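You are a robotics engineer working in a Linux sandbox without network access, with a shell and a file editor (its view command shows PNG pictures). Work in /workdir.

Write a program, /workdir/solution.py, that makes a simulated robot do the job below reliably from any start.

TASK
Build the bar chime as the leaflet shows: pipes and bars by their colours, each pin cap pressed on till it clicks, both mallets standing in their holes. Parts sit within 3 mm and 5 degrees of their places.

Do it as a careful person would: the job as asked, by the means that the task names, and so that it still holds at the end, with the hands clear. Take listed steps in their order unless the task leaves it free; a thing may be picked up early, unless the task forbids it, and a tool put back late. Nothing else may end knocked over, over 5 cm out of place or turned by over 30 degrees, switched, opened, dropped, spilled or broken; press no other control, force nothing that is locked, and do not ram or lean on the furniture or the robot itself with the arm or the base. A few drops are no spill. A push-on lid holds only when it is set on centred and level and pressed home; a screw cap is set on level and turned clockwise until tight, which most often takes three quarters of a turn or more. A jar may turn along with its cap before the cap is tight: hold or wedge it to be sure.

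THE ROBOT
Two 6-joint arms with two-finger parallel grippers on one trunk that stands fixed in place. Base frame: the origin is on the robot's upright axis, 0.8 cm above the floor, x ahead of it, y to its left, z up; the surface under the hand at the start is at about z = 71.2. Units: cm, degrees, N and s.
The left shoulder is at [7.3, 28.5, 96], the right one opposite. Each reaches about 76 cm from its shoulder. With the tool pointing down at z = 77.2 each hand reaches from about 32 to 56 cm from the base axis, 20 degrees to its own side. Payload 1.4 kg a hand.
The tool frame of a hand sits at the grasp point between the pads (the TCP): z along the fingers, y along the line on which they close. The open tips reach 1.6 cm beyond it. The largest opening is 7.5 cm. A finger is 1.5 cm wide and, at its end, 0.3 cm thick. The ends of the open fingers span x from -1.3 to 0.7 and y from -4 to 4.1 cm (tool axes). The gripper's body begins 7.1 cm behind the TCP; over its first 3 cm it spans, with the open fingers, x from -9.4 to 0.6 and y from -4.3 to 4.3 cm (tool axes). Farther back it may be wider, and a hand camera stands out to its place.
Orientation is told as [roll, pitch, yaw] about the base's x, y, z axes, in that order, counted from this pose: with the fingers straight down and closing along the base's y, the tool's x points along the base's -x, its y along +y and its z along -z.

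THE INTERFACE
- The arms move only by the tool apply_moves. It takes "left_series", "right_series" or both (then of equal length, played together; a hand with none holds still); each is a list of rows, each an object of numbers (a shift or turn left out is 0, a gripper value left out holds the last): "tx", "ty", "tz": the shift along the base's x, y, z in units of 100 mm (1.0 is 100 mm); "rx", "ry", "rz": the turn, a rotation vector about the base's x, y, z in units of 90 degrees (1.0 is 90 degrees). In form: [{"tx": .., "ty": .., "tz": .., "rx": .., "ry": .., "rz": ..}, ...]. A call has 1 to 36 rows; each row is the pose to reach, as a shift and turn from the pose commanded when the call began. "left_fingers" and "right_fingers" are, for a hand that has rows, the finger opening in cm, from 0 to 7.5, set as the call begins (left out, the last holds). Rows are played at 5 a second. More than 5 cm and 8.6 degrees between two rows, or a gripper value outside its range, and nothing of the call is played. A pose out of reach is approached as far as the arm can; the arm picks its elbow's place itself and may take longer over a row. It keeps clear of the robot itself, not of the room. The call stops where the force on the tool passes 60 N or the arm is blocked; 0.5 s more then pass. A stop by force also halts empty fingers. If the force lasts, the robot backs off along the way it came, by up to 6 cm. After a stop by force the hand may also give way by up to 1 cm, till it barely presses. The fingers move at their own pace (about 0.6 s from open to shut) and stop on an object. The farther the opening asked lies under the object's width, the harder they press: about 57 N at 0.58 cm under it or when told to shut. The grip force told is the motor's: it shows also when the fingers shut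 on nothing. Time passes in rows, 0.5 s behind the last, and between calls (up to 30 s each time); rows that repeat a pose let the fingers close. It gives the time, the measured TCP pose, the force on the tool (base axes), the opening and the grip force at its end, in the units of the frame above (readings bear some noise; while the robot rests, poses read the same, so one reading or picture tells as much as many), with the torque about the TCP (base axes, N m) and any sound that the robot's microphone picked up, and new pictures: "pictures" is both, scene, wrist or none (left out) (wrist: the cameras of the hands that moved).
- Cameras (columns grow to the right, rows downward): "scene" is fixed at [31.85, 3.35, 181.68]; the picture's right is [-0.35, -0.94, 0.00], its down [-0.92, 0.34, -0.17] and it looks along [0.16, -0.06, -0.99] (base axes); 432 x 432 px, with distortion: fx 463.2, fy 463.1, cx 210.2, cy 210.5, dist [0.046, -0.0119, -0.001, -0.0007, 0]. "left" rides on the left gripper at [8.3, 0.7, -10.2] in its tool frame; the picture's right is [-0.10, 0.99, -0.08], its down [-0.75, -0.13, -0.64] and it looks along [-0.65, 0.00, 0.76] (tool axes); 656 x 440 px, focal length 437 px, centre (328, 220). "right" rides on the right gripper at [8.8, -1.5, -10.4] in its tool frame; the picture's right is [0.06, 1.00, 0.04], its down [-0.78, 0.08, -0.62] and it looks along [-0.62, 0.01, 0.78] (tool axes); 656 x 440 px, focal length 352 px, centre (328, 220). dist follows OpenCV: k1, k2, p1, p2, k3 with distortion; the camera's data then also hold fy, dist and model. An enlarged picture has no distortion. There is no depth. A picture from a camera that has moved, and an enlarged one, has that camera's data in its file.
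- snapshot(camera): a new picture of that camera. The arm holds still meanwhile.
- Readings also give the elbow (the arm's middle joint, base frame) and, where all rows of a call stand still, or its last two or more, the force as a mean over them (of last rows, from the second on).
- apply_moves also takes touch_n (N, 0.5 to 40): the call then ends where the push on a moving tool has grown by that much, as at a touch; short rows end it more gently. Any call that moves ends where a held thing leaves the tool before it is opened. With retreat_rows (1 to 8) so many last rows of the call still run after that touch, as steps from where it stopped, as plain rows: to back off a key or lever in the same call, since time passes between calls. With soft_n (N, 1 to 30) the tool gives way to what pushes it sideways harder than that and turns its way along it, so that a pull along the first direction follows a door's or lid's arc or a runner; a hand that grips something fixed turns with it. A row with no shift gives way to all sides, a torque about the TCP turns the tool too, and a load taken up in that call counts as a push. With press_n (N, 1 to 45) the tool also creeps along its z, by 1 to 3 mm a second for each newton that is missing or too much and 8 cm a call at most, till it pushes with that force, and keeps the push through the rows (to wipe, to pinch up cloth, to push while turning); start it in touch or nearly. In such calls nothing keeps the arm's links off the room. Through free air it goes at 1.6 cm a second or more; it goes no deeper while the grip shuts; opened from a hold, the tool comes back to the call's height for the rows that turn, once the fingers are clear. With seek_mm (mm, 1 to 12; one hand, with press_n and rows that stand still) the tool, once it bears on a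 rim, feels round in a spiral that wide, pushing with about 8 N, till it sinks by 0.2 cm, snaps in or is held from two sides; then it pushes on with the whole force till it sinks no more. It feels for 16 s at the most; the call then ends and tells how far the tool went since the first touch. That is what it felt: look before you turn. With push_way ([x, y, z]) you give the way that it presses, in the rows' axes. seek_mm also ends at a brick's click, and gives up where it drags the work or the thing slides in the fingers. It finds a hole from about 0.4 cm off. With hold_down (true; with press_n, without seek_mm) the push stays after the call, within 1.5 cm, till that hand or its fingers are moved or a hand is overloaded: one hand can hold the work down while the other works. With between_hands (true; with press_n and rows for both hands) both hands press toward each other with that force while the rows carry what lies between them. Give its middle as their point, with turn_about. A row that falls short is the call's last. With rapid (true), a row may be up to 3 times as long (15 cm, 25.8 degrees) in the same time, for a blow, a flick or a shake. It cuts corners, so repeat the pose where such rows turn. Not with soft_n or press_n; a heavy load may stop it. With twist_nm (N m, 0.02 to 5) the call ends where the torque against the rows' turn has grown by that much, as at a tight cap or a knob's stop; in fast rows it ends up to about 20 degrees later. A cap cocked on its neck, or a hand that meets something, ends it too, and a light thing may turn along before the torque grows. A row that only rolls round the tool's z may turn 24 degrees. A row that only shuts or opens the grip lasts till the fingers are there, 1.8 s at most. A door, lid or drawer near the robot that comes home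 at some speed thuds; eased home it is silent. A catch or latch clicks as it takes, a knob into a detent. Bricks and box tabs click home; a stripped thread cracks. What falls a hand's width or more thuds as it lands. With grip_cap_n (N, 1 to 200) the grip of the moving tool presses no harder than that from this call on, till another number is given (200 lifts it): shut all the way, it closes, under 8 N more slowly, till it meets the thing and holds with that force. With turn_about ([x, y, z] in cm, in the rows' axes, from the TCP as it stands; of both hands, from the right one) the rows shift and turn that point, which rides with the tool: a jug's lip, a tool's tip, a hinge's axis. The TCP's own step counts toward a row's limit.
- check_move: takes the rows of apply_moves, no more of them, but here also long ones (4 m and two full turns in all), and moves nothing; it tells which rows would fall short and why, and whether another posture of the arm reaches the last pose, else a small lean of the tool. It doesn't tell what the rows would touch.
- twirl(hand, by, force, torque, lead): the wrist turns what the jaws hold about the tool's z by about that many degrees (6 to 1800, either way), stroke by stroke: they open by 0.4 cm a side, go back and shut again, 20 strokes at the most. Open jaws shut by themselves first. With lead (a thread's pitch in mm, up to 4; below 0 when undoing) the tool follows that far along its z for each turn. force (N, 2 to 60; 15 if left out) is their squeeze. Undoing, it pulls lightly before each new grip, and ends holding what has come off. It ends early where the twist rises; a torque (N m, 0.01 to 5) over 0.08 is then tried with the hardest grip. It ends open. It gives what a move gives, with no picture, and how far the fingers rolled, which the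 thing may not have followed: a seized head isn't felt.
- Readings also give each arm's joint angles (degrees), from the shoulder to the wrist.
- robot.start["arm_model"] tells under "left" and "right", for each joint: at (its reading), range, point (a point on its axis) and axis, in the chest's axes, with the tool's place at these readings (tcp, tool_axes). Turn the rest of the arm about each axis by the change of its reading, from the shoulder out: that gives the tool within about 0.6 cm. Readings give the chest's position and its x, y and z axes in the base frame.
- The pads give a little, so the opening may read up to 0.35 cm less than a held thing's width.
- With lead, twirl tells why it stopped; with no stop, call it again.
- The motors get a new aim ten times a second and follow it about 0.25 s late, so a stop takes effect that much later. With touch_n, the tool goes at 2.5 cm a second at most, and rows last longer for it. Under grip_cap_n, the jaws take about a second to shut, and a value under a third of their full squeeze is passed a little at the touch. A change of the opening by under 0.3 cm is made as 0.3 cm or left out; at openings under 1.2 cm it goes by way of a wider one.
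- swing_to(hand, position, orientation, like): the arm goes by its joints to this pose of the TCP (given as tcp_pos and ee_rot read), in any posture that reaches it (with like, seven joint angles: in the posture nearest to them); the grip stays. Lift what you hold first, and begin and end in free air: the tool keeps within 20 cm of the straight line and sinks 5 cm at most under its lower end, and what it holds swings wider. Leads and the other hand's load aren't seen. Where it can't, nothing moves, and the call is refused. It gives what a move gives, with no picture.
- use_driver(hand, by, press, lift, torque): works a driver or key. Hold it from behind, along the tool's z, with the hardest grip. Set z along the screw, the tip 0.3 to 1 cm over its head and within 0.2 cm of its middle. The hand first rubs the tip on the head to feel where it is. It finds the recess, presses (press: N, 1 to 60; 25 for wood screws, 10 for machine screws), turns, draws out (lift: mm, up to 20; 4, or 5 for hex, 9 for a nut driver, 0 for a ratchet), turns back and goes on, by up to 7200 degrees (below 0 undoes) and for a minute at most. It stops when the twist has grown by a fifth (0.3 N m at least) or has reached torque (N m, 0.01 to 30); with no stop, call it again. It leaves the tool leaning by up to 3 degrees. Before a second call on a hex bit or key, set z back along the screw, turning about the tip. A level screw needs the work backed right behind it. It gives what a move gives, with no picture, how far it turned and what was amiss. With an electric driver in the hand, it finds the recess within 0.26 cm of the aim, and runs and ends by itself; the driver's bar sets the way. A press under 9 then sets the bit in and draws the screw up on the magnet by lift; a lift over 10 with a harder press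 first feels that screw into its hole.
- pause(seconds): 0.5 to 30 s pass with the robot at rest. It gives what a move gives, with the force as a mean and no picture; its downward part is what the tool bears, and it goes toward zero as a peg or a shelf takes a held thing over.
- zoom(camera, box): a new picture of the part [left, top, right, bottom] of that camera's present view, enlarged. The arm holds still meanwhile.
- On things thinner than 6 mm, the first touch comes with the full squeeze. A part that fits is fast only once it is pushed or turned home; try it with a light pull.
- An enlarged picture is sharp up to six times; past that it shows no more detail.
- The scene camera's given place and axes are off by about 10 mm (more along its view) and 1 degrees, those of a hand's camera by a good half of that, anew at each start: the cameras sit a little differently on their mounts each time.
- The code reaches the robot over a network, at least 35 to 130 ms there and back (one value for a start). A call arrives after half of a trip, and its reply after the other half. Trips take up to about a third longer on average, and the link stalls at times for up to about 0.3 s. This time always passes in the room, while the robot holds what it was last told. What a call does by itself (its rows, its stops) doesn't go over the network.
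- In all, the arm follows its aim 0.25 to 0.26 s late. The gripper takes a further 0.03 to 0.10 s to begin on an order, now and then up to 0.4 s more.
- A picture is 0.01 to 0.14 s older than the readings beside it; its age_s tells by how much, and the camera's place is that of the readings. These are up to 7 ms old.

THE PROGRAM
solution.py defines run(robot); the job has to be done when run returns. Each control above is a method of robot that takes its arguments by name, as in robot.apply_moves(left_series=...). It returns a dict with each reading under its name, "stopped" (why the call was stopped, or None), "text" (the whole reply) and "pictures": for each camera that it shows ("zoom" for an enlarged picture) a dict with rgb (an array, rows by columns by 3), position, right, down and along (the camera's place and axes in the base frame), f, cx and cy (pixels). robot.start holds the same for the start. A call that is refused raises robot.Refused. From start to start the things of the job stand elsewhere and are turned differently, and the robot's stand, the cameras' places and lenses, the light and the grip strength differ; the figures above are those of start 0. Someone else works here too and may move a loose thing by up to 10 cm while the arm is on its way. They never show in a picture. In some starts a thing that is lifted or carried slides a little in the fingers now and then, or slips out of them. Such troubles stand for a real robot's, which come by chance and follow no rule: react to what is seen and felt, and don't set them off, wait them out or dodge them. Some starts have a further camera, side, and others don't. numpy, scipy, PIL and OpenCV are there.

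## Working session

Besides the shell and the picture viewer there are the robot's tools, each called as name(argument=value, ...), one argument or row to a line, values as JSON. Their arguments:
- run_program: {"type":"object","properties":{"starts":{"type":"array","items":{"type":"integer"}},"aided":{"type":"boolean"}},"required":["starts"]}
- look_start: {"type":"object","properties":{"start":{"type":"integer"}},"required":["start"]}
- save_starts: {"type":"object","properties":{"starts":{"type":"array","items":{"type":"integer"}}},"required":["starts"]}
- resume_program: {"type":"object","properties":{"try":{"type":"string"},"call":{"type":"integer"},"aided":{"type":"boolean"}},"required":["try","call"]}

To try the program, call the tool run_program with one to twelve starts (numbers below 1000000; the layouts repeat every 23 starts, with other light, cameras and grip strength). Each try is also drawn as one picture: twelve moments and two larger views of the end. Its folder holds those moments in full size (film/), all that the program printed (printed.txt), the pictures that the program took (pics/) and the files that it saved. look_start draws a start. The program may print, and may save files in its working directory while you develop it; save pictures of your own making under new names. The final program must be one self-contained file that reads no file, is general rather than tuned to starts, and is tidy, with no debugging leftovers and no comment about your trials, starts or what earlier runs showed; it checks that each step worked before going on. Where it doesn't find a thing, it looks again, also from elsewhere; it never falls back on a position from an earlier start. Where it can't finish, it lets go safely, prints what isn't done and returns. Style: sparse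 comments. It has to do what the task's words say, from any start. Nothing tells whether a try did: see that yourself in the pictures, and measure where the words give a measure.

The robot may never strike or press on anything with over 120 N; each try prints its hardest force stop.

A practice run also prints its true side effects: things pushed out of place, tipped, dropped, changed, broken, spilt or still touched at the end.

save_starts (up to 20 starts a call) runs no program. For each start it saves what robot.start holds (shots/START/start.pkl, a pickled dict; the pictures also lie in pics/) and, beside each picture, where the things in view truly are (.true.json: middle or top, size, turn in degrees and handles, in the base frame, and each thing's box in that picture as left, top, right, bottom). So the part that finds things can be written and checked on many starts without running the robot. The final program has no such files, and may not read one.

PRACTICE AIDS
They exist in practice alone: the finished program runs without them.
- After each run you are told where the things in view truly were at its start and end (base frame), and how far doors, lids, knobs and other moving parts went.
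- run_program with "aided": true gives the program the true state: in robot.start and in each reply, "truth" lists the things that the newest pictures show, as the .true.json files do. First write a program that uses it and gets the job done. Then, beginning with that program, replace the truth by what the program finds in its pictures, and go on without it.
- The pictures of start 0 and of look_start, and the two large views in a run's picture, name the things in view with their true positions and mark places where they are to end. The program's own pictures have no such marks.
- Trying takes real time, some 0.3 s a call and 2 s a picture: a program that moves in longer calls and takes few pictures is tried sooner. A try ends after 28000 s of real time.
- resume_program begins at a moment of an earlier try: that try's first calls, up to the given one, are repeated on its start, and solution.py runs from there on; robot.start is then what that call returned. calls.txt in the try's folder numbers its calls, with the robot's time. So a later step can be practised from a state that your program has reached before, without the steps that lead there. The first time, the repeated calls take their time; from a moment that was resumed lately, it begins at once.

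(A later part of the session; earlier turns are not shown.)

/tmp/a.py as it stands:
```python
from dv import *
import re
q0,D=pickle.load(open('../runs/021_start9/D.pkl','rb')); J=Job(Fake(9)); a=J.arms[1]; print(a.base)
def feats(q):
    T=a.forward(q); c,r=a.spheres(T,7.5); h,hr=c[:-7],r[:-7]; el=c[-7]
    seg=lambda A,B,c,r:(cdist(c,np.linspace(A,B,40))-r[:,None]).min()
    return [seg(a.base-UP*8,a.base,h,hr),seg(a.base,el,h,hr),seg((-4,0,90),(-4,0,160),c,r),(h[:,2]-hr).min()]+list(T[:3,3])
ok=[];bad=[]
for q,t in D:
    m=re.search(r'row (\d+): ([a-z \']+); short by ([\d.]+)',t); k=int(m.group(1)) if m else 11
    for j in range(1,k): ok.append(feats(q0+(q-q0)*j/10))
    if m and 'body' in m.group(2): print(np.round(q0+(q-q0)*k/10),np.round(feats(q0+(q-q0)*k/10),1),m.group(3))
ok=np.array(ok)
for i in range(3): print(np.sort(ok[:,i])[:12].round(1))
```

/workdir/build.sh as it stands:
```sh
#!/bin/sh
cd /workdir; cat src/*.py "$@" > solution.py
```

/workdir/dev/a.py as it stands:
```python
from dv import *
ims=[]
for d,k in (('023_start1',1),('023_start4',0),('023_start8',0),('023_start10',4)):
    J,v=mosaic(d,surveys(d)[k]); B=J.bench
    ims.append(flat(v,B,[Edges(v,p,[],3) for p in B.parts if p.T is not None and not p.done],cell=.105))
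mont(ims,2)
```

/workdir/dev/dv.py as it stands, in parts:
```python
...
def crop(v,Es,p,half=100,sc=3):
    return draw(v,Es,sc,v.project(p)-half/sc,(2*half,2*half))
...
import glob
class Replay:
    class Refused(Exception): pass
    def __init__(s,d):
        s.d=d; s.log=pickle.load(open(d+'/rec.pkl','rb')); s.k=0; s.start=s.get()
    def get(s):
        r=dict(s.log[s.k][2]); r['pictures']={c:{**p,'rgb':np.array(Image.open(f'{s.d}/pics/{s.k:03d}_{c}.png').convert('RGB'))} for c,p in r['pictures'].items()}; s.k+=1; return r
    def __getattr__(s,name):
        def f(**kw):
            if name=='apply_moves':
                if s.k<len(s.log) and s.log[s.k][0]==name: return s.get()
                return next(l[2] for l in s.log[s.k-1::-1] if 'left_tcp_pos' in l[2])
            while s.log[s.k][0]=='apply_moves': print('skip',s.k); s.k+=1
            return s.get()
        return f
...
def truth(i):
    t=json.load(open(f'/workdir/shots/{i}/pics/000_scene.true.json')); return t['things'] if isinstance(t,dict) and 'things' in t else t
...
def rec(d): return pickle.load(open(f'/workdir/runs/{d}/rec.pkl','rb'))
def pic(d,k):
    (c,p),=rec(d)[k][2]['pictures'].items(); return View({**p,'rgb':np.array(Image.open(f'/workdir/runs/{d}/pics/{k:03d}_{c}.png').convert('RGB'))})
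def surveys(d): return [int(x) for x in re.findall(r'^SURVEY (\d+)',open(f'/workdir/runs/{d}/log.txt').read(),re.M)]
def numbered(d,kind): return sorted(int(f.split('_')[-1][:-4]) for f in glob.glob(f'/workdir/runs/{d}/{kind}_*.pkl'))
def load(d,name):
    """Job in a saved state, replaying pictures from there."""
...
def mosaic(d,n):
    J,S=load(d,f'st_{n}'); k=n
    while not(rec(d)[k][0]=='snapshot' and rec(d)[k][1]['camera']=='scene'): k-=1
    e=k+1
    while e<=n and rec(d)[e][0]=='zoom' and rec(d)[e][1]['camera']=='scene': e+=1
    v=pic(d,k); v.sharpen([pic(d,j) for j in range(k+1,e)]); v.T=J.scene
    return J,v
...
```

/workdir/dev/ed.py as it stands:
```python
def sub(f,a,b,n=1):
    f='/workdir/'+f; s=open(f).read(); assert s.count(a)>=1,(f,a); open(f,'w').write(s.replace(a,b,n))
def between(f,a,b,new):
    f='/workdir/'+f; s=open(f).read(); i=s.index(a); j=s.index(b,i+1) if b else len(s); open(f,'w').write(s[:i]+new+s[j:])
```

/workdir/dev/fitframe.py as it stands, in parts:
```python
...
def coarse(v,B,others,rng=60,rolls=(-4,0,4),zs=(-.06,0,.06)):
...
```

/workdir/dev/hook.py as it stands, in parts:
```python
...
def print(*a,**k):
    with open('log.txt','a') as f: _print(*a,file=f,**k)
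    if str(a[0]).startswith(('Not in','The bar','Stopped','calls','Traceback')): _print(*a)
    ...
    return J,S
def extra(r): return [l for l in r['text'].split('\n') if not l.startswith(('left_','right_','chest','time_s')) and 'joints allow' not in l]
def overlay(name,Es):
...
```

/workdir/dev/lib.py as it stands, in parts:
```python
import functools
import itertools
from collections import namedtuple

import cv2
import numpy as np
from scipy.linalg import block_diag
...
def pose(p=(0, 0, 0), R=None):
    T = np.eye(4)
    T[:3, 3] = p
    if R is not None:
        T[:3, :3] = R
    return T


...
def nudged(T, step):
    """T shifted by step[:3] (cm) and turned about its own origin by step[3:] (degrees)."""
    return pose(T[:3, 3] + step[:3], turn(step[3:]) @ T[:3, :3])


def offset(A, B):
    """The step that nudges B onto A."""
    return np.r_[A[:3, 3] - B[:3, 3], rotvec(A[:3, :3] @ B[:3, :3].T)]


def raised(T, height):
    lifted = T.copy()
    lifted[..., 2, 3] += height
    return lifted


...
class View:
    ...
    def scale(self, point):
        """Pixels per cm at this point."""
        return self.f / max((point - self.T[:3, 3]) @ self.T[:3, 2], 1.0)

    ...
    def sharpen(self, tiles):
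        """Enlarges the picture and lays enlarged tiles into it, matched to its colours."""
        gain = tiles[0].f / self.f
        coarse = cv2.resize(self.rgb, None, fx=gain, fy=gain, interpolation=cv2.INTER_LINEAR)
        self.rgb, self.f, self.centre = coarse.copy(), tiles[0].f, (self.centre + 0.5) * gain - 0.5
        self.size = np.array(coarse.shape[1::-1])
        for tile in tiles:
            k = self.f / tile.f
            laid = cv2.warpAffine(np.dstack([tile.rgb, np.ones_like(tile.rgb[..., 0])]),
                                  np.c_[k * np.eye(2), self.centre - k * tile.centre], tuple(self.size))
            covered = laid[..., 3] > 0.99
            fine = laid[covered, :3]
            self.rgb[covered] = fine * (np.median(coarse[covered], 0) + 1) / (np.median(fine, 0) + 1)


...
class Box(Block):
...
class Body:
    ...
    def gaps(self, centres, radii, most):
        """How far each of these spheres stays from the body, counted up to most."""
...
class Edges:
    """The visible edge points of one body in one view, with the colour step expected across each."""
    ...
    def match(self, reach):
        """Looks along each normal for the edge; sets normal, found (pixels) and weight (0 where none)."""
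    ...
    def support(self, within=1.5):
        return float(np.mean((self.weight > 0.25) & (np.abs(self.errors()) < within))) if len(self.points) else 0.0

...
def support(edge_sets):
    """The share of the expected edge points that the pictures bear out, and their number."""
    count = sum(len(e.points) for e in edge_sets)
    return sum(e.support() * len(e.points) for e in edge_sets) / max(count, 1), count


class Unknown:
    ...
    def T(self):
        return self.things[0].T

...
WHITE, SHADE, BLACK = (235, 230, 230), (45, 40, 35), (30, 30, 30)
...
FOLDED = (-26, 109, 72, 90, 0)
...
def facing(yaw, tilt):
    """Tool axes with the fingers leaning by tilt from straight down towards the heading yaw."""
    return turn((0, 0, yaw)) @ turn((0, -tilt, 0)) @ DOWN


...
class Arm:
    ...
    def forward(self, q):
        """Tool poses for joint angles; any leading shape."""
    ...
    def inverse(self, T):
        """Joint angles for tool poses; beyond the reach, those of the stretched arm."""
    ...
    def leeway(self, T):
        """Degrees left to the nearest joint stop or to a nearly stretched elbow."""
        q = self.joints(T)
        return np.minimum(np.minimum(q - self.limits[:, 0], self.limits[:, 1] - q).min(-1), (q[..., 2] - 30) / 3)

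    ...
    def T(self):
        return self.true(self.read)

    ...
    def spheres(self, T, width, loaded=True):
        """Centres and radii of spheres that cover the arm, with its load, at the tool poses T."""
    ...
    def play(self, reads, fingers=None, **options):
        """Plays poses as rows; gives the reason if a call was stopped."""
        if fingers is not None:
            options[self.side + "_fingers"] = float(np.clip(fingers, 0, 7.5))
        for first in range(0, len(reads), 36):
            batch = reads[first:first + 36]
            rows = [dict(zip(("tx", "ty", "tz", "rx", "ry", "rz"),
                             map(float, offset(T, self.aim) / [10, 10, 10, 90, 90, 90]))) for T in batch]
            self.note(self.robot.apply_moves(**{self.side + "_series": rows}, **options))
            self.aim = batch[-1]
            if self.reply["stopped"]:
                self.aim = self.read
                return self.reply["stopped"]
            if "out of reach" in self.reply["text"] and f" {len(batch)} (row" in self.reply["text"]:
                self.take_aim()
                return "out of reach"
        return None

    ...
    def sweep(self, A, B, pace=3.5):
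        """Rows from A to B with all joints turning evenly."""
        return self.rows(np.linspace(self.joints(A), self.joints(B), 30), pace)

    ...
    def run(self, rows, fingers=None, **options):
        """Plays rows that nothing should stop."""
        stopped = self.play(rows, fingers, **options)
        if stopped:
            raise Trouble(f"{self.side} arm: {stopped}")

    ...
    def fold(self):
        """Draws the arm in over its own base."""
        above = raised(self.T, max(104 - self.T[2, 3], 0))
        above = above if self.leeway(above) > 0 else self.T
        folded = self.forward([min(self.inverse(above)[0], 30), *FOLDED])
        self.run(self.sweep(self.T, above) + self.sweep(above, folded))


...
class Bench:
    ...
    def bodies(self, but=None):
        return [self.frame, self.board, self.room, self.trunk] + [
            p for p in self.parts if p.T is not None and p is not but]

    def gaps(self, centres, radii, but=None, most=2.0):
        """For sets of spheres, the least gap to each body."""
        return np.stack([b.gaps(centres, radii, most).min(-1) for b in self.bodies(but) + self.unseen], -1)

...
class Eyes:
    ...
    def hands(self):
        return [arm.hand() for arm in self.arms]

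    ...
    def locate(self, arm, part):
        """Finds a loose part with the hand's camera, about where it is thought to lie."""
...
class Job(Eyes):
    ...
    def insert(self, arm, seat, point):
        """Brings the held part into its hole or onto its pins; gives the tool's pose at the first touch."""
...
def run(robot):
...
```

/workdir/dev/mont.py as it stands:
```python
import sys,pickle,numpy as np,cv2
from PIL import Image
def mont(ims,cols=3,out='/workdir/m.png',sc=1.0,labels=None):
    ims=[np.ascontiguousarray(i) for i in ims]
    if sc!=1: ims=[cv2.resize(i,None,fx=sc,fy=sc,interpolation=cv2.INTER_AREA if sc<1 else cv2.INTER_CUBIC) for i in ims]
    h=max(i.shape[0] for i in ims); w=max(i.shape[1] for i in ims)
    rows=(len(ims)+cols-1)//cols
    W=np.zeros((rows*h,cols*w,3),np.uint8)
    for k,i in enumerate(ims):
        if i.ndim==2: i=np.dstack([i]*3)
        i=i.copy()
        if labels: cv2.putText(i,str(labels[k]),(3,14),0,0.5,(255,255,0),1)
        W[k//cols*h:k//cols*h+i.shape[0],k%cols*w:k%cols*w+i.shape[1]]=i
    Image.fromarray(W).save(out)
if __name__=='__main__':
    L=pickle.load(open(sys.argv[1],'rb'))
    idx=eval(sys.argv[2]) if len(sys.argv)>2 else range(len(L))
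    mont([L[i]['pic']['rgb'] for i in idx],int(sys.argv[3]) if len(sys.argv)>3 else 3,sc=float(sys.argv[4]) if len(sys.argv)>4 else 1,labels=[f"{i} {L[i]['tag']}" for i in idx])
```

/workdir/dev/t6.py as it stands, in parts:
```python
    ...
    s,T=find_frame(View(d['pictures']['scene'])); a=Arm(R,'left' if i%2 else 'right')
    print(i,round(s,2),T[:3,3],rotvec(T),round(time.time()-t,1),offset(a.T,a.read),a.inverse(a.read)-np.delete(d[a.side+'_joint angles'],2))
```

View /workdir/dev/m.png

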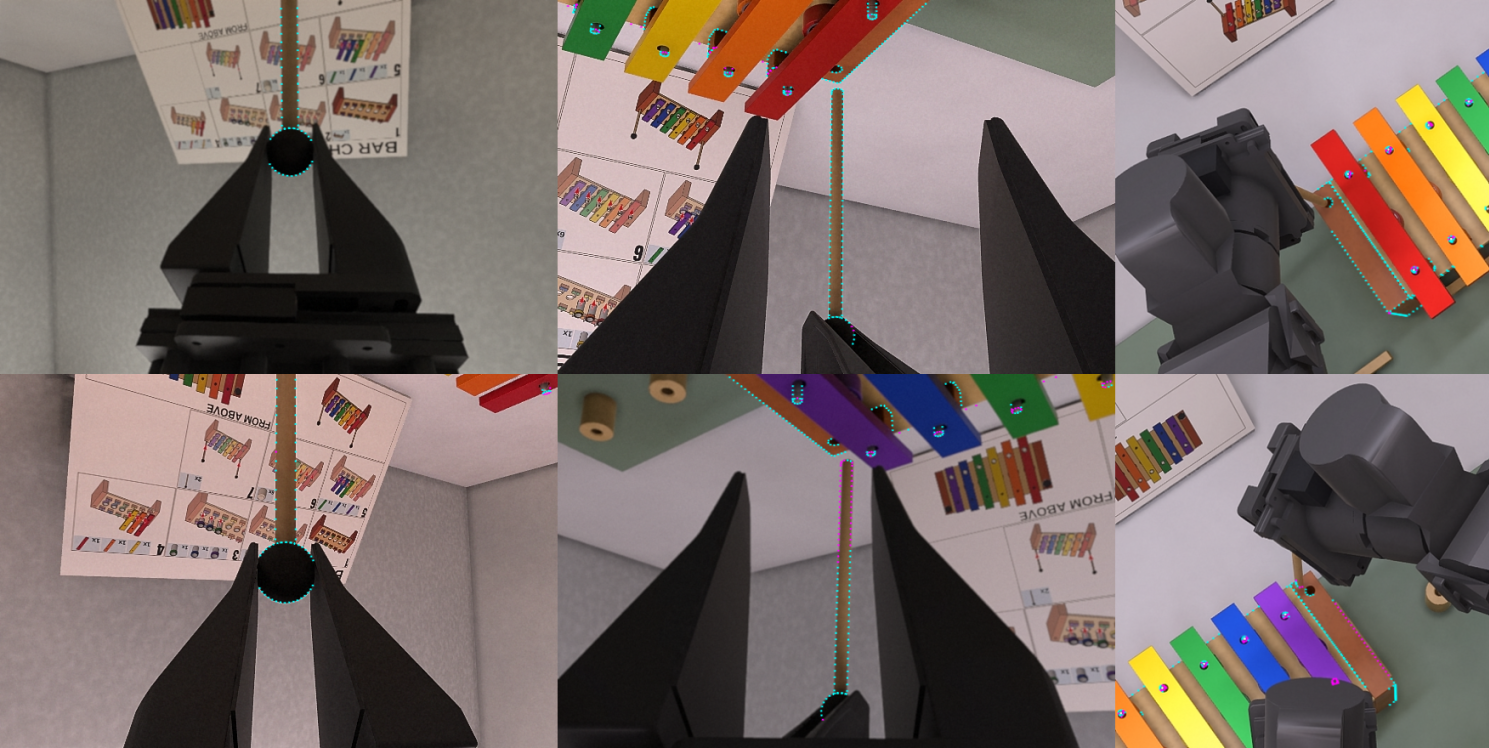

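```bash
cd /workdir && ls runs/023_start1/pics/*.png | wc -l; ls runs/023_start1/pics/*.png | sed 's/.*\///' | tail -4; ls runs/023_start1/pics/*.png | sed 's/.*\///;s/.png//' | head -50 | tr '\n' ' '; cd dev; python - <<'EOF'
from dv import *
L=rec('023_start1'); P=[(k,c) for k,l in enumerate(L) for c in l[2]['pictures']]; print(len(P),P[-4:]); print([k for k,c in P[:50]])
EOF
```

```text
272
564_zoom.png
565_zoom.png
566_zoom.png
567_zoom.png
000_left 000_right 000_scene 004_scene 005_zoom 009_left 013_left 017_left 020_left 024_left 027_left 031_left 036_right 040_right 043_right 047_right 050_right 054_right 058_right 062_scene 063_zoom 064_zoom 065_zoom 066_zoom 067_zoom 068_zoom 069_zoom 070_zoom 071_zoom 072_zoom 073_zoom 074_zoom 078_left 090_zoom 091_zoom 095_zoom 096_zoom 101_zoom 102_zoom 106_right 118_right 119_zoom 123_right 124_zoom 128_right 129_zoom 132_right 133_zoom 138_right 139_zoom 272 [(519, 'zoom'), (520, 'zoom'), (521, 'zoom'), (522, 'zoom')]
[0, 0, 0, 3, 4, 7, 10, 13, 16, 19, 22, 25, 29, 32, 35, 38, 41, 44, 47, 50, 51, 52, 53, 54, 55, 56, 57, 58, 59, 60, 61, 62, 65, 74, 75, 78, 79, 83, 84, 87, 97, 98, 101, 102, 105, 106, 109, 110, 114, 115]
```

```bash
cd /workdir/dev && python - <<'EOF'
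from ed import *
sub('dev/dv.py','class Replay:','''import functools
@functools.cache
def files(d):
    L=pickle.load(open(d+'/rec.pkl','rb')); P=[(k,c) for k,l in enumerate(L) for c in sorted(l[2]['pictures'])]
    return dict(zip(P,sorted(glob.glob(d+'/pics/*.png'),key=lambda f:(int(f.split('/')[-1].split('_')[0]),f))))
class Replay:''')
sub('dev/dv.py',"f'{s.d}/pics/{s.k:03d}_{c}.png'","files(s.d)[s.k,c]")
sub('dev/dv.py',"f'/workdir/runs/{d}/pics/{k:03d}_{c}.png'","files('/workdir/runs/'+d)[k,c]")
EOF
python a.py && echo ok
```

```text
ok
```

View /workdir/dev/m.png

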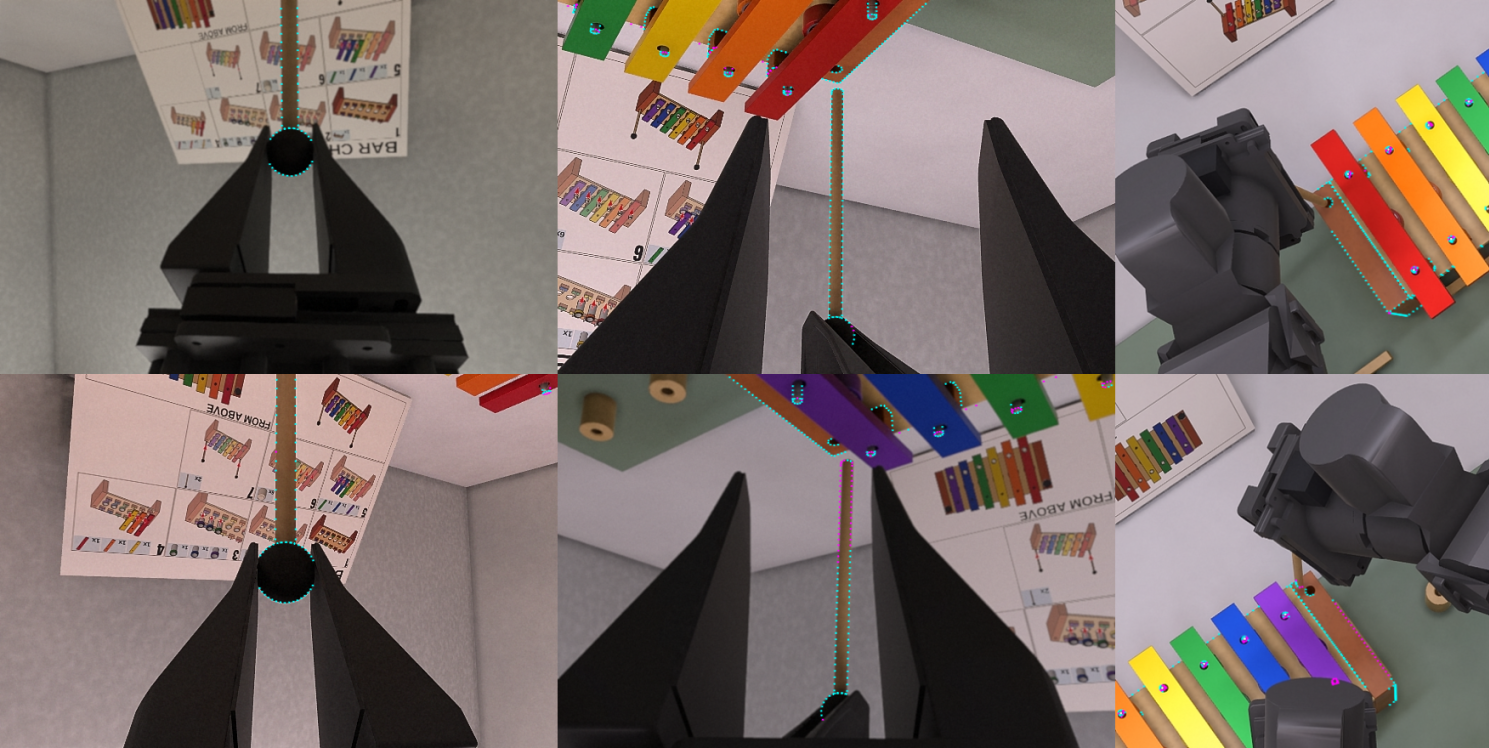

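```bash
cd /workdir; cat dev/mont.py | head -12; ls -la m.png dev/m.png; rm dev/m.png
```

```text
import sys,pickle,numpy as np,cv2
from PIL import Image
def mont(ims,cols=3,out='/workdir/m.png',sc=1.0,labels=None):
    ims=[np.ascontiguousarray(i) for i in ims]
    if sc!=1: ims=[cv2.resize(i,None,fx=sc,fy=sc,interpolation=cv2.INTER_AREA if sc<1 else cv2.INTER_CUBIC) for i in ims]
    h=max(i.shape[0] for i in ims); w=max(i.shape[1] for i in ims)
    rows=(len(ims)+cols-1)//cols
    W=np.zeros((rows*h,cols*w,3),np.uint8)
    for k,i in enumerate(ims):
        if i.ndim==2: i=np.dstack([i]*3)
        i=i.copy()
        if labels: cv2.putText(i,str(labels[k]),(3,14),0,0.5,(255,255,0),1)
-rw-r--r-- 1 agent agent 1534021 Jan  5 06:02 dev/m.png
-rw-r--r-- 1 agent agent 1889180 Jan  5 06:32 m.png
```

View /workdir/m.png

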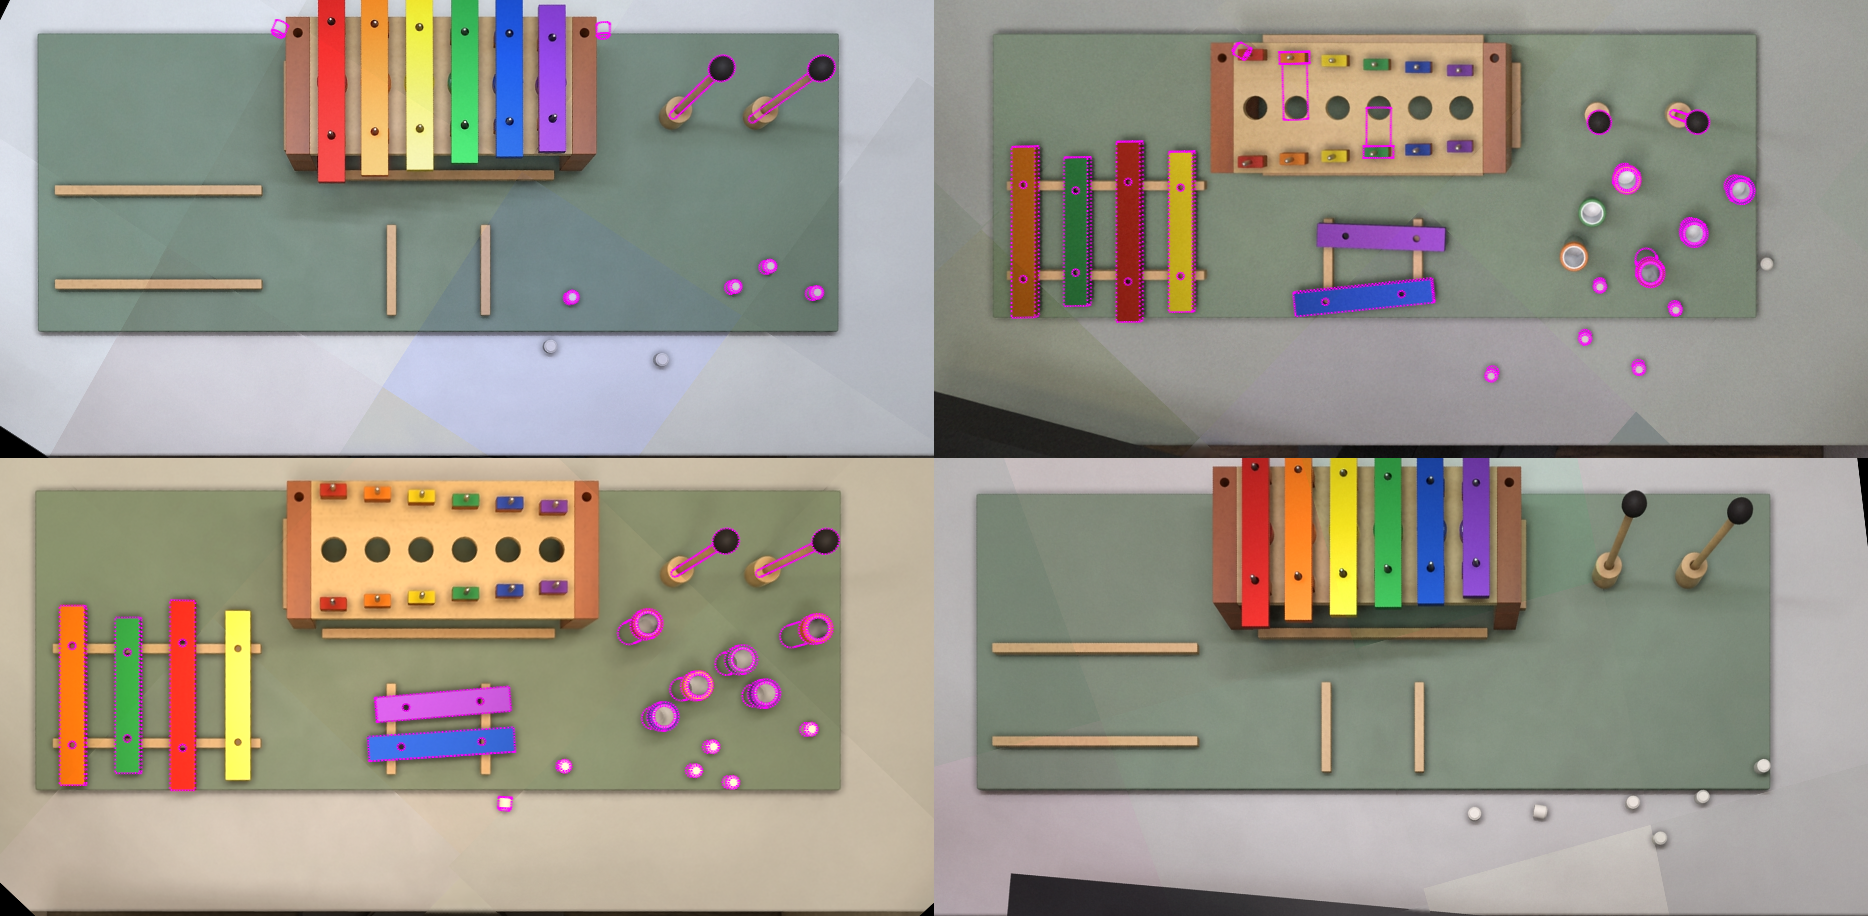

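```bash
cd /workdir/dev; grep SURVEY ../runs/023_start10/log.txt | sed -n 4,6p; cat > lo.py <<'EOF'
from dv import *
ims=[];lab=[]; only=len(sys.argv)>2 and sys.argv[2]
for d in sorted(x.split('/')[-1] for x in glob.glob(f'../runs/{sys.argv[1]}')):
    seen=[]; out=[]
    for n in numbered(d,'lo'):
        J,S=load(d,f'lo_{n}'); B=J.bench; p=B.parts[S['part']]; a=J.arms[S['arm']]; T0=p.T
        if any(np.abs(a.T-T).max()<1 for T in seen): continue
        seen.append(a.T); v=pic(d,S['k']); v.T=a.T@a.mount; J.look=lambda *k:v
        try: J.locate(a,p); ok=True
        except Trouble: ok=False
        p.T=T0 if p.T is None else p.T
        E=Edges(v,p,B.bodies(p)+J.hands(),3); E.match(2); out.append(f"{n}{p.name.split()[-1][0]}{E.support()*100:.0f}"+('' if ok else 'X'))
        if (not ok or isinstance(p,Cap)): ims.append(crop(v,[E],T0[:3,3],100,100/v.scale(T0[:3,3])/(.9+.7*np.max(p.high-p.low)))); lab.append(f"{d[9:]}:{n} {'ok' if ok else 'X'}")
    print(d,*out)
mont(ims,9,labels=lab)
EOF
timeout 550 python lo.py '023*'
```

```text
SURVEY 411 pinc ?; pinc ?; pinc ?; pinc ?; pinc ?; pinc ?; malm ?; malm ?
SURVEY 431 pinc ?; pinc ?; pinc ?; pinc ?; pinc ?; pinc ?; malm ?; malm ?
SURVEY 451 pinc ?; pinc ?; pinc ?; pinc ?; pinc ?; pinc ?; malm ?; malm ?
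023_start1 64p88 86p69 117p78 139p93 177p95 215p89 237b97 259b99 282b100 304b97 333b100 355b66 418c12X 448c54 451c29X 468c28X
023_start10 75p86 97p84 120p82 142p85 166p84 188p25X 265b100 287b65 309b97 331b96 353b98 376b99 416c13X 460c13X 518c0X 541c2X
023_start2 64p77 77p80 99p85 121p77 144p96 175p15X 192p97 214p95 236b95 258b100 281b100 303b56 332b100 362b100 399c92 426c79 454c91 481c3X 499c91 533c91 555c88 593c0X 610c12X 628c0X
023_start3 65p79 87p95 110p88 132p86 155p86 178p23X 194p90 235b88 257b1X 274b36X
023_start4 64p79 94p6X 113p23X
023_start8 60p79 82p82 106p91 128p95 152p84 174p92 197b97 219b100 261b100 283b100 306b100 328b69 350c91 384c5X 397c0X 421c44 424c45 488c0X
```

View /workdir/m.png

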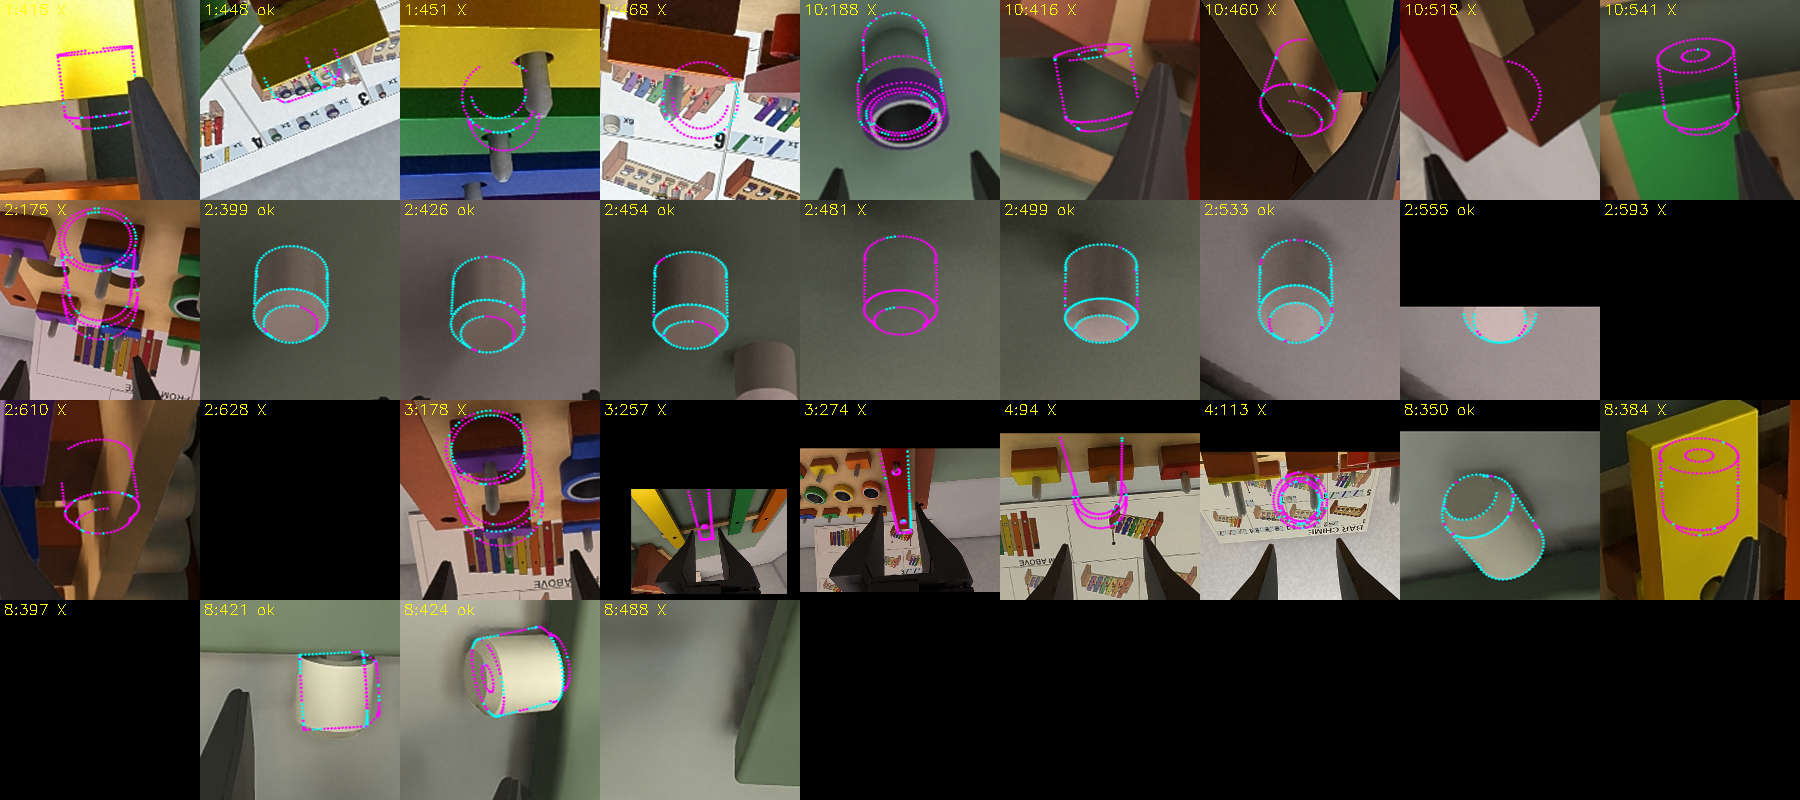

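```bash
cd /workdir/dev && cat > a.py <<'EOF'
from dv import *
d='023_start10'
for n in surveys(d)[:4]:
    J,v=mosaic(d,n); B=J.bench; Es=[Edges(v,b,B.bodies()) for b in (B.frame,B.board)]; [E.match(2) for E in Es]; print(n,[round(E.support(),2) for E in Es],B.s,B.T[:3,3])
for d in ('023_start1','023_start2','023_start3','023_start4','023_start8','023_start10'):
    J,v=mosaic(d,surveys(d)[0]); B=J.bench; Es=[Edges(v,b,B.bodies()) for b in (B.frame,B.board)]; [E.match(2) for E in Es]
    i=int(d[9:]); t=[t for t in truth(i) if t['name']=='red tone bar'][0]
    print(d,[round(E.support(),2) for E in Es],round(B.s,3),max(t['size'])/19.11,offset(v.T,v.told),[a.zero.round(1) for a in J.arms])
EOF
python a.py; grep -v "sight\|kept" ../runs/023_start2/log.txt | sed -n '/^531/,/^574/p' | cut -c1-170;  grep -v "sight\|kept" ../runs/023_start8/log.txt | sed -n '/^348/,/^418/p' | cut -c1-170
```

```text
63 [0.0, 0.0] 1.0281838999863633 [52.59 13.49 80.96]
204 [0.0, 0.0] 1.0281838999863633 [52.59 13.49 80.96]
231 [0.0, 0.0] 1.0281838999863633 [52.59 13.49 80.96]
411 [0.0, 0.0] 1.0281838999863633 [52.59 13.49 80.96]
023_start1 [0.91, 0.79] 1.036 1.0308738880167452 [-0.25  0.75 -1.27  0.26 -0.97  0.34] [array([ 0.1, -0.7,  0.5,  0.2,  1.2, -1.8]), array([-0.9, -0. ,  0.1,  0.9, -1.8,  2. ])]
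023_start2 [0.89, 0.82] 0.995 0.9890109890109889 [-0.06  1.52  2.4   0.3  -0.05 -0.12] [array([-1.2, -0.5, -0.2,  1.1, -2.1,  0.8]), array([ 0.5, -0.4, -0.4,  0.3,  1. , -2.1])]
023_start3 [0.89, 0.86] 0.981 0.97854526425955 [ 0.24 -0.44 -0.29 -0.07 -0.92  0.63] [array([-0.1, -0.8, -0.3, -1.2,  0.6, -1.7]), array([-0.4, -0.4, -0.4, -1.2, -1.1,  1.4])]
023_start4 [0.88, 0.74] 0.988 0.97854526425955 [-1.08 -0.65  0.09  0.11 -1.34 -0.72] [array([ 0.9, -0.4, -0.2,  1. ,  1.5,  1.2]), array([-0.6, -0.3,  0. ,  2.2,  0.2, -1.7])]
023_start8 [0.92, 0.93] 1.042 1.0413396127681842 [ 1.12  1.1   1.12 -0.02 -1.02  1.94] [array([-2.4, -0.5, -0.2,  0.2, -2.1, -0.9]), array([ 1.1, -0.4, -0.6, -3. ,  0.1,  2.8])]
023_start10 [0.0, 0.0] 1.028 1.0204081632653061 [ 0.2   0.34 -0.85  0.33 -0.54  0.51] [array([ 0.4, -0.7, -0.1, -0.9, -0.1, -3. ]), array([-0.7, -0.3, -0.1,  0.4,  0.2,  2.3])]
531 pin cap right (25, 0, 1.15)  1069.8
   dip (2.4, -0.15) [0.12 0.14 3.77] [0.19 0.17 6.31]
Looking again: the pin cap is not in the fingers.
SURVEY 553 pinc -27,-41,-8.2; pinc -26,-28,-8.2; malm -1,-24,8.3; malm -1,-32,8.3
553 pin cap right (25, 0, 1.15)  1092.2
   dip (2.4, -0.15) [0.06 0.14 6.23] [0.06 0.16 6.35]
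Looking again: the pin cap is not in the fingers.
SURVEY 574 pinc -27,-41,-8.2; pinc -26,-28,-8.2; malm -1,-24,8.3; malm -1,-32,8.3
574 pin cap right (25, 0, 1.15)  1119.9
348 pin cap left (-45, 0, 1.4)  677.3
   dip (2.4, -0.15) [3.11 5.02 4.25] [3.21 4.93 4.38]
Looking again: the pin cap is not in the fingers.
SURVEY 365 pinc -26,-7,-8.8^90; pinc -17,-39,-7.2; pinc -22,-27,-7.2; pinc -19,-29,-7.2; pinc -23,-31,-7.2; pinc -21,-13,-7.2; malm -1,-25,8.7; malm -1,-34,8.7
365 pin cap left (-45, 0, 1.4)  715.9
   dip (2.4, -0.15) [3.19 5.07 4.3 ] [3.2  5.05 6.86]
Looking again: the pin cap is not in the fingers.
SURVEY 381 pinc -8,2,3.1^90; pinc -17,-39,-7.2; pinc -22,-27,-7.2; pinc -19,-29,-7.2; pinc -21,-13,-7.2; pinc -23,-31,-7.2; malm -1,-25,8.7; malm -1,-34,8.7
381 pin cap right (90, 0, 1.4)  720.4
Looking again: the pin cap is not where it was.
SURVEY 395 pinc -8,6,3.1^90; pinc -22,-27,-7.2; pinc -17,-39,-7.2; pinc -21,-13,-7.2; pinc -19,-29,-7.2; pinc -23,-31,-7.2; malm -1,-25,8.7; malm -1,-34,8.7
395 pin cap left (90, 0, 1.15) relay 755.9
Looking again: the pin cap is not where it was.
SURVEY 407 pinc -26,-7,-8.8^90; pinc -17,-39,-7.2; pinc -22,-27,-7.2; pinc -23,-31,-7.2; pinc -19,-29,-7.2; pinc -21,-13,-7.2; malm -1,-25,8.7; malm -1,-34,8.7
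407 pin cap left (-45, 0, 1.4)  775.9
EVENT 408 ['stops so far: 1', 'stopped in row 24 (left hand): the arm was blocked (hand on something outside); the commanded pose is now the measured one']
Looking again: left arm: stopped in row 24 (left hand): the arm was blocked (hand on something outside); the commanded pose is now the measured one.
SURVEY 418 pinc -26,-7,-8.8^90; pinc -23,-40,-7.2; pinc -17,-48,-8.6; pinc -19,-37,-7.2; pinc -21,-22,-7.2; pinc -22,-36,-7.2; malm -1,-34,8.7; malm 3,-52,-8.4^88
418 pin cap left (70, 0, 1.4)  796.6
```

```bash
cd /workdir/dev && cat > a.py <<'EOF'
from dv import *
import collections
C=collections.Counter(); ex={}
for d in ('023_start1','023_start2','023_start3','023_start4','023_start8','023_start10'):
    for k,(n,kw,r) in enumerate(rec(d)):
        if n=='apply_moves':
            for l in r['text'].split('\n'):
                if not l.startswith(('left_','right_','chest','time_s')) and 'joints allow' not in l:
                    key=re.sub(r'[\d., -]+','#',l)[:70]; C[key]+=1; ex.setdefault(key,(d,k,l[:330]))
for k,v in C.most_common(): print(v,*ex[k])
for d,a,b,s in (('023_start2',531,538,'right'),('023_start8',347,355,'left')):
    for k in range(a,b):
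        n,kw,r=rec(d)[k]; print(k,n,kw,r.get('time_s'),r.get(s+'_tcp_pos'),r.get(s+'_joint angles'),r.get(s+'_force'))
EOF
python a.py; grep -v "sight\|kept" ../runs/023_start3/log.txt | sed -n '/^SURVEY 192/,/^288/p' | cut -c1-220
```

```text
45 023_start8 408 stops so far: 1
6 023_start8 349 left hand out of reach, approached as far as the arm can: row 12 (row 12: the arm would meet the robot's body; short by 2.7 cm and 4.0 degrees)
4 023_start2 418 heard: snap
4 023_start2 532 right hand out of reach, approached as far as the arm can: row 20 (row 20: the arm would meet the robot's body; short by 1.5 cm and 0.0 degrees)
2 023_start8 408 stopped in row 24 (left hand): the arm was blocked (hand on something outside); the commanded pose is now the measured one
1 023_start8 473 heard: thud
531 zoom {'camera': 'left', 'box': [269, 135, 379, 209]} None None None None
532 apply_moves {'right_fingers': 2.428068216196066} 1076.2 [27.17, -21.21, 80.31] [20.2, -5.8, 0.0, 156.3, 4.3, 85.2, -6.2] [-1.3, 0.0, 0.4]
533 apply_moves {'right_fingers': 2.428068216196066} 1077.4 [27.16, -21.19, 80.31] [20.3, -5.8, 0.0, 156.3, 4.3, 85.2, -6.1] [0.2, 0.0, 0.8]
534 zoom {'camera': 'right', 'box': [132, 0, 512, 255]} None None None None
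535 apply_moves {} 1079.1 [27.16, -21.19, 80.31] [20.3, -5.8, 0.0, 156.3, 4.3, 85.2, -6.1] [-0.6, 0.9, 1.6]
536 apply_moves {} 1080.3 [27.16, -21.19, 80.31] [20.3, -5.8, 0.0, 156.3, 4.3, 85.2, -6.1] [-0.2, 0.8, 1.4]
537 apply_moves {'right_fingers': 0.0} 1081.8 [27.04, -21.24, 80.21] [20.4, -5.5, 0.0, 156.3, 4.5, 85.3, -6.1] [0.2, -0.7, -0.1]
347 snapshot {'camera': 'right'} None None None None
348 zoom {'camera': 'left', 'box': [213, 72, 427, 215]} None None None None
349 apply_moves {'left_fingers': 2.4913389807720723} 701.4 [31.92, 2.25, 79.87] [55.6, 24.5, 0.0, 123.3, 8.5, 120.1, 42.8] [1.8, -3.5, -0.4]
350 apply_moves {'left_fingers': 2.4913389807720723} 702.6 [31.92, 2.24, 79.86] [55.7, 24.5, 0.0, 123.2, 8.5, 120.1, 42.9] [0.4, 0.5, 0.0]
351 zoom {'camera': 'left', 'box': [0, 0, 414, 278]} None None None None
352 apply_moves {} 704.1 [31.92, 2.24, 79.86] [55.7, 24.5, 0.0, 123.2, 8.5, 120.1, 42.9] [-0.4, 0.5, 0.9]
353 apply_moves {} 706.9 [32.01, 2.17, 77.44] [55.6, 28.7, 0.0, 124.3, 3.1, 120.1, 42.9] [-0.8, -0.2, 0.3]
354 apply_moves {'left_fingers': 0.0} 708.3 [32.01, 2.2, 77.39] [55.6, 28.7, 0.0, 124.6, 2.6, 120.1, 42.8] [-0.8, -0.1, 1.7]
SURVEY 192 purp -15,-20,-4.8; redb ?; orab -14,25,-7.1^10; yelb -14,36,-6.5; greb -13,31,-6.3; blub -21,-3,-6.7; purb -14,2,-7.1; pinc -26,-26,-8.1; pinc -26,-29,-8.1; pinc -24,-22,-8.1; pinc -22,-10,-6.8; pinc -20,-35,-
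192 purple pipe left (32, 0, 0.8)  355.1
   dip (2.4, -0.15) [-0.08  0.06 -0.02] [ 0.02 -0.08  0.33]
   moved [ 0.19 -0.45  0.09] width -0.06 hold [0.13 0.   0.09 0.   0.12 0.  ]
   dip (2.6, 1.5) [-0.16  0.05 -0.3 ] [-0.05  0.03  0.17]
   dip (1.2, np.float64(-0.95)) [-0.12  0.14 -0.24] [-0.07 -0.01  0.54]
233 red bar left (10, -2, 1.1)  436.0
   dip (2.4, -0.15) [-0.16 -0.02 -0.06] [-0.02  0.05  0.17]
   moved [ 0.14 -0.05  0.15] width -0.06 hold [-0.02  0.    0.03  0.    0.06  0.  ]
   dip (2.6, 1.5) [-0.25  0.01 -0.3 ] [-0.22  0.03 -0.09]
   dip (1.2, np.float64(-1.5290645099946674)) [-0.33  0.04 -0.33] [-0.18  0.08 -0.01]
255 orange bar left (18, 3.5, 1.35)  474.1
Looking again: the orange bar is not where it was.
SURVEY 272 orab 0,10,2.6; yelb -13,20,-6.8^7; greb -13,31,-6.2; blub -21,-3,-6.7; purb -14,2,-7.1; pinc -28,-39,-8.1; pinc -26,-26,-8.1; pinc -26,-29,-8.1; pinc -24,-22,-8.1; pinc -22,-10,-6.8; pinc -20,-35,-6.8; malm -1
272 orange bar left (18, -2, 1.1)  483.6
Looking again: the orange bar is not where it was.
SURVEY 288 orab -0,10,2.8; yelb -13,20,-6.8^7; greb -14,31,-6.1; blub -21,-3,-6.7; purb -14,2,-7.1; pinc -26,-26,-8.1; pinc 5,-11,0.7^90; pinc -24,-22,-8.1; pinc -26,-29,-8.1; pinc -22,-10,-6.8; pinc -20,-35,-6.8; malm -
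288 orange bar left (18, -2, 1.1)  505.8
```

```bash
cd /workdir
cat > /tmp/e.py <<'EOF'
import sys; sys.path.insert(0,'/workdir/dev')
from ed import *
sub('src/3_arm.py',' and f" {len(batch)} (row" in self.reply["text"]','')
sub('src/1_vis.py','fine * (np.median(coarse[covered], 0) + 1) / (np.median(fine, 0) + 1)','fine * np.median((coarse[covered] + 1) / (fine + 1), axis=0)')
EOF
python /tmp/e.py; cat > dev/m4.py <<'EOF'
def main(robot):
    J=Job(robot); rng=np.random.default_rng(0); D=[]; plate=Body([Box(3,0,24,82,83.5,90,BLACK)],pose())
    for b in J.arms: b.fold(); b.run(b.sweep(b.T,b.forward([-20,*FOLDED])))
    for i,a in enumerate(J.arms):
      n=0
      while n<170:
        y=rng.uniform(-15,50)*a.sign; T=pose((rng.uniform(14,30),y,rng.uniform(72,86)),facing(rng.uniform(-130,130),rng.uniform(-30,60)))
        if rng.random()<.3: T=nudged(T,np.r_[0,0,0,rng.normal(size=3)*20])
        P=np.array([pose((d,0,0))@T for d in np.arange(12,-.1,-.5)]); g=plate.gaps(*a.spheres(P,7.5),20).min(-1)
        if a.leeway(P).min()<2 or g[0]<6 or g[-1]>2: continue
        W=a.forward(np.linspace(a.inverse(a.aim),a.inverse(raised(P[0],14)),6)[1:])
        rows=[dict(zip(("tx","ty","tz","rx","ry","rz"),map(float,offset(X,a.aim)/[10,10,10,90,90,90]))) for X in [*W,*P]]
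        try: t=robot.check_move(**{a.side+'_series':rows})['text']
        except robot.Refused as e: t='REF '+str(e)
        D.append((i,np.array([*W,*P]),t)); n+=1
    _pk.dump(D,open('D.pkl','wb'))
EOF
./build.sh dev/hook.py dev/m4.py; cat src/*.py > dev/lib.py
```

```text
(no output)
```

run_program(
  starts=[9],
)

```text
start 9: the program ran to its end; ended at 34 s after 344 calls; force stops 0; side effects: none; picture: runs/024_start9/film.png
truly, at the start (base frame, cm): red collared pipe middle [51.3, -17.0, 76.1], turned -140.0 degrees; red tone bar middle [36.9, 37.9, 73.8], turned -82.0 degrees; orange collared pipe middle [52.4, -10.7, 75.7], turned -14.0 degrees; orange tone bar middle [35.4, 48.8, 73.8], turned -82.0 degrees; yellow collared pipe middle [51.4, -21.7, 75.3], turned -78.0 degrees; yellow tone bar middle [37.7, 32.5, 73.8], turned -82.0 degrees; green collared pipe middle [43.8, -20.4, 74.8], turned -82.0 degrees; green tone bar middle [36.2, 43.4, 73.8], turned -82.0 degrees; blue collared pipe middle [39.0, -13.2, 74.6], turned -94.0 degrees; blue tone bar middle [40.0, 12.8, 73.8], turned -172.0 degrees; purple collared pipe middle [37.6, -3.2, 74.2], turned -119.0 degrees; purple tone bar middle [34.4, 12.0, 73.8], turned 8.0 degrees; chime mallet middle [55.9, -8.5, 81.0], turned -82.0 degrees; chime mallet middle [57.1, -17.3, 81.0], turned -82.0 degrees; pin cap middle [27.3, 1.4, 71.8], turned 144.0 degrees; pin cap middle [35.5, -5.9, 73.1], turned -105.0 degrees
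truly, at the end (base frame, cm): red collared pipe middle [51.3, -17.0, 76.1], turned -140.0 degrees; red tone bar middle [36.9, 37.9, 73.8], turned -82.0 degrees; orange collared pipe middle [52.4, -10.7, 75.7], turned -14.0 degrees; orange tone bar middle [35.4, 48.8, 73.8], turned -82.0 degrees; yellow collared pipe middle [51.4, -21.7, 75.3], turned -78.0 degrees; yellow tone bar middle [37.7, 32.5, 73.8], turned -82.0 degrees; green collared pipe middle [43.8, -20.4, 74.8], turned -82.0 degrees; green tone bar middle [36.2, 43.4, 73.8], turned -82.0 degrees; blue collared pipe middle [39.0, -13.2, 74.6], turned -94.0 degrees; blue tone bar middle [40.0, 12.8, 73.8], turned -172.0 degrees; purple collared pipe middle [37.6, -3.2, 74.2], turned -119.0 degrees; purple tone bar middle [34.4, 12.0, 73.8], turned 8.0 degrees; chime mallet middle [55.9, -8.5, 81.0], turned -82.0 degrees; chime mallet middle [57.1, -17.3, 81.0], turned -82.0 degrees; pin cap middle [27.3, 1.4, 71.8], turned 144.0 degrees; pin cap middle [35.5, -5.9, 73.1], turned -105.0 degrees
calls 345 real 65 cpu 5 MB 106
```

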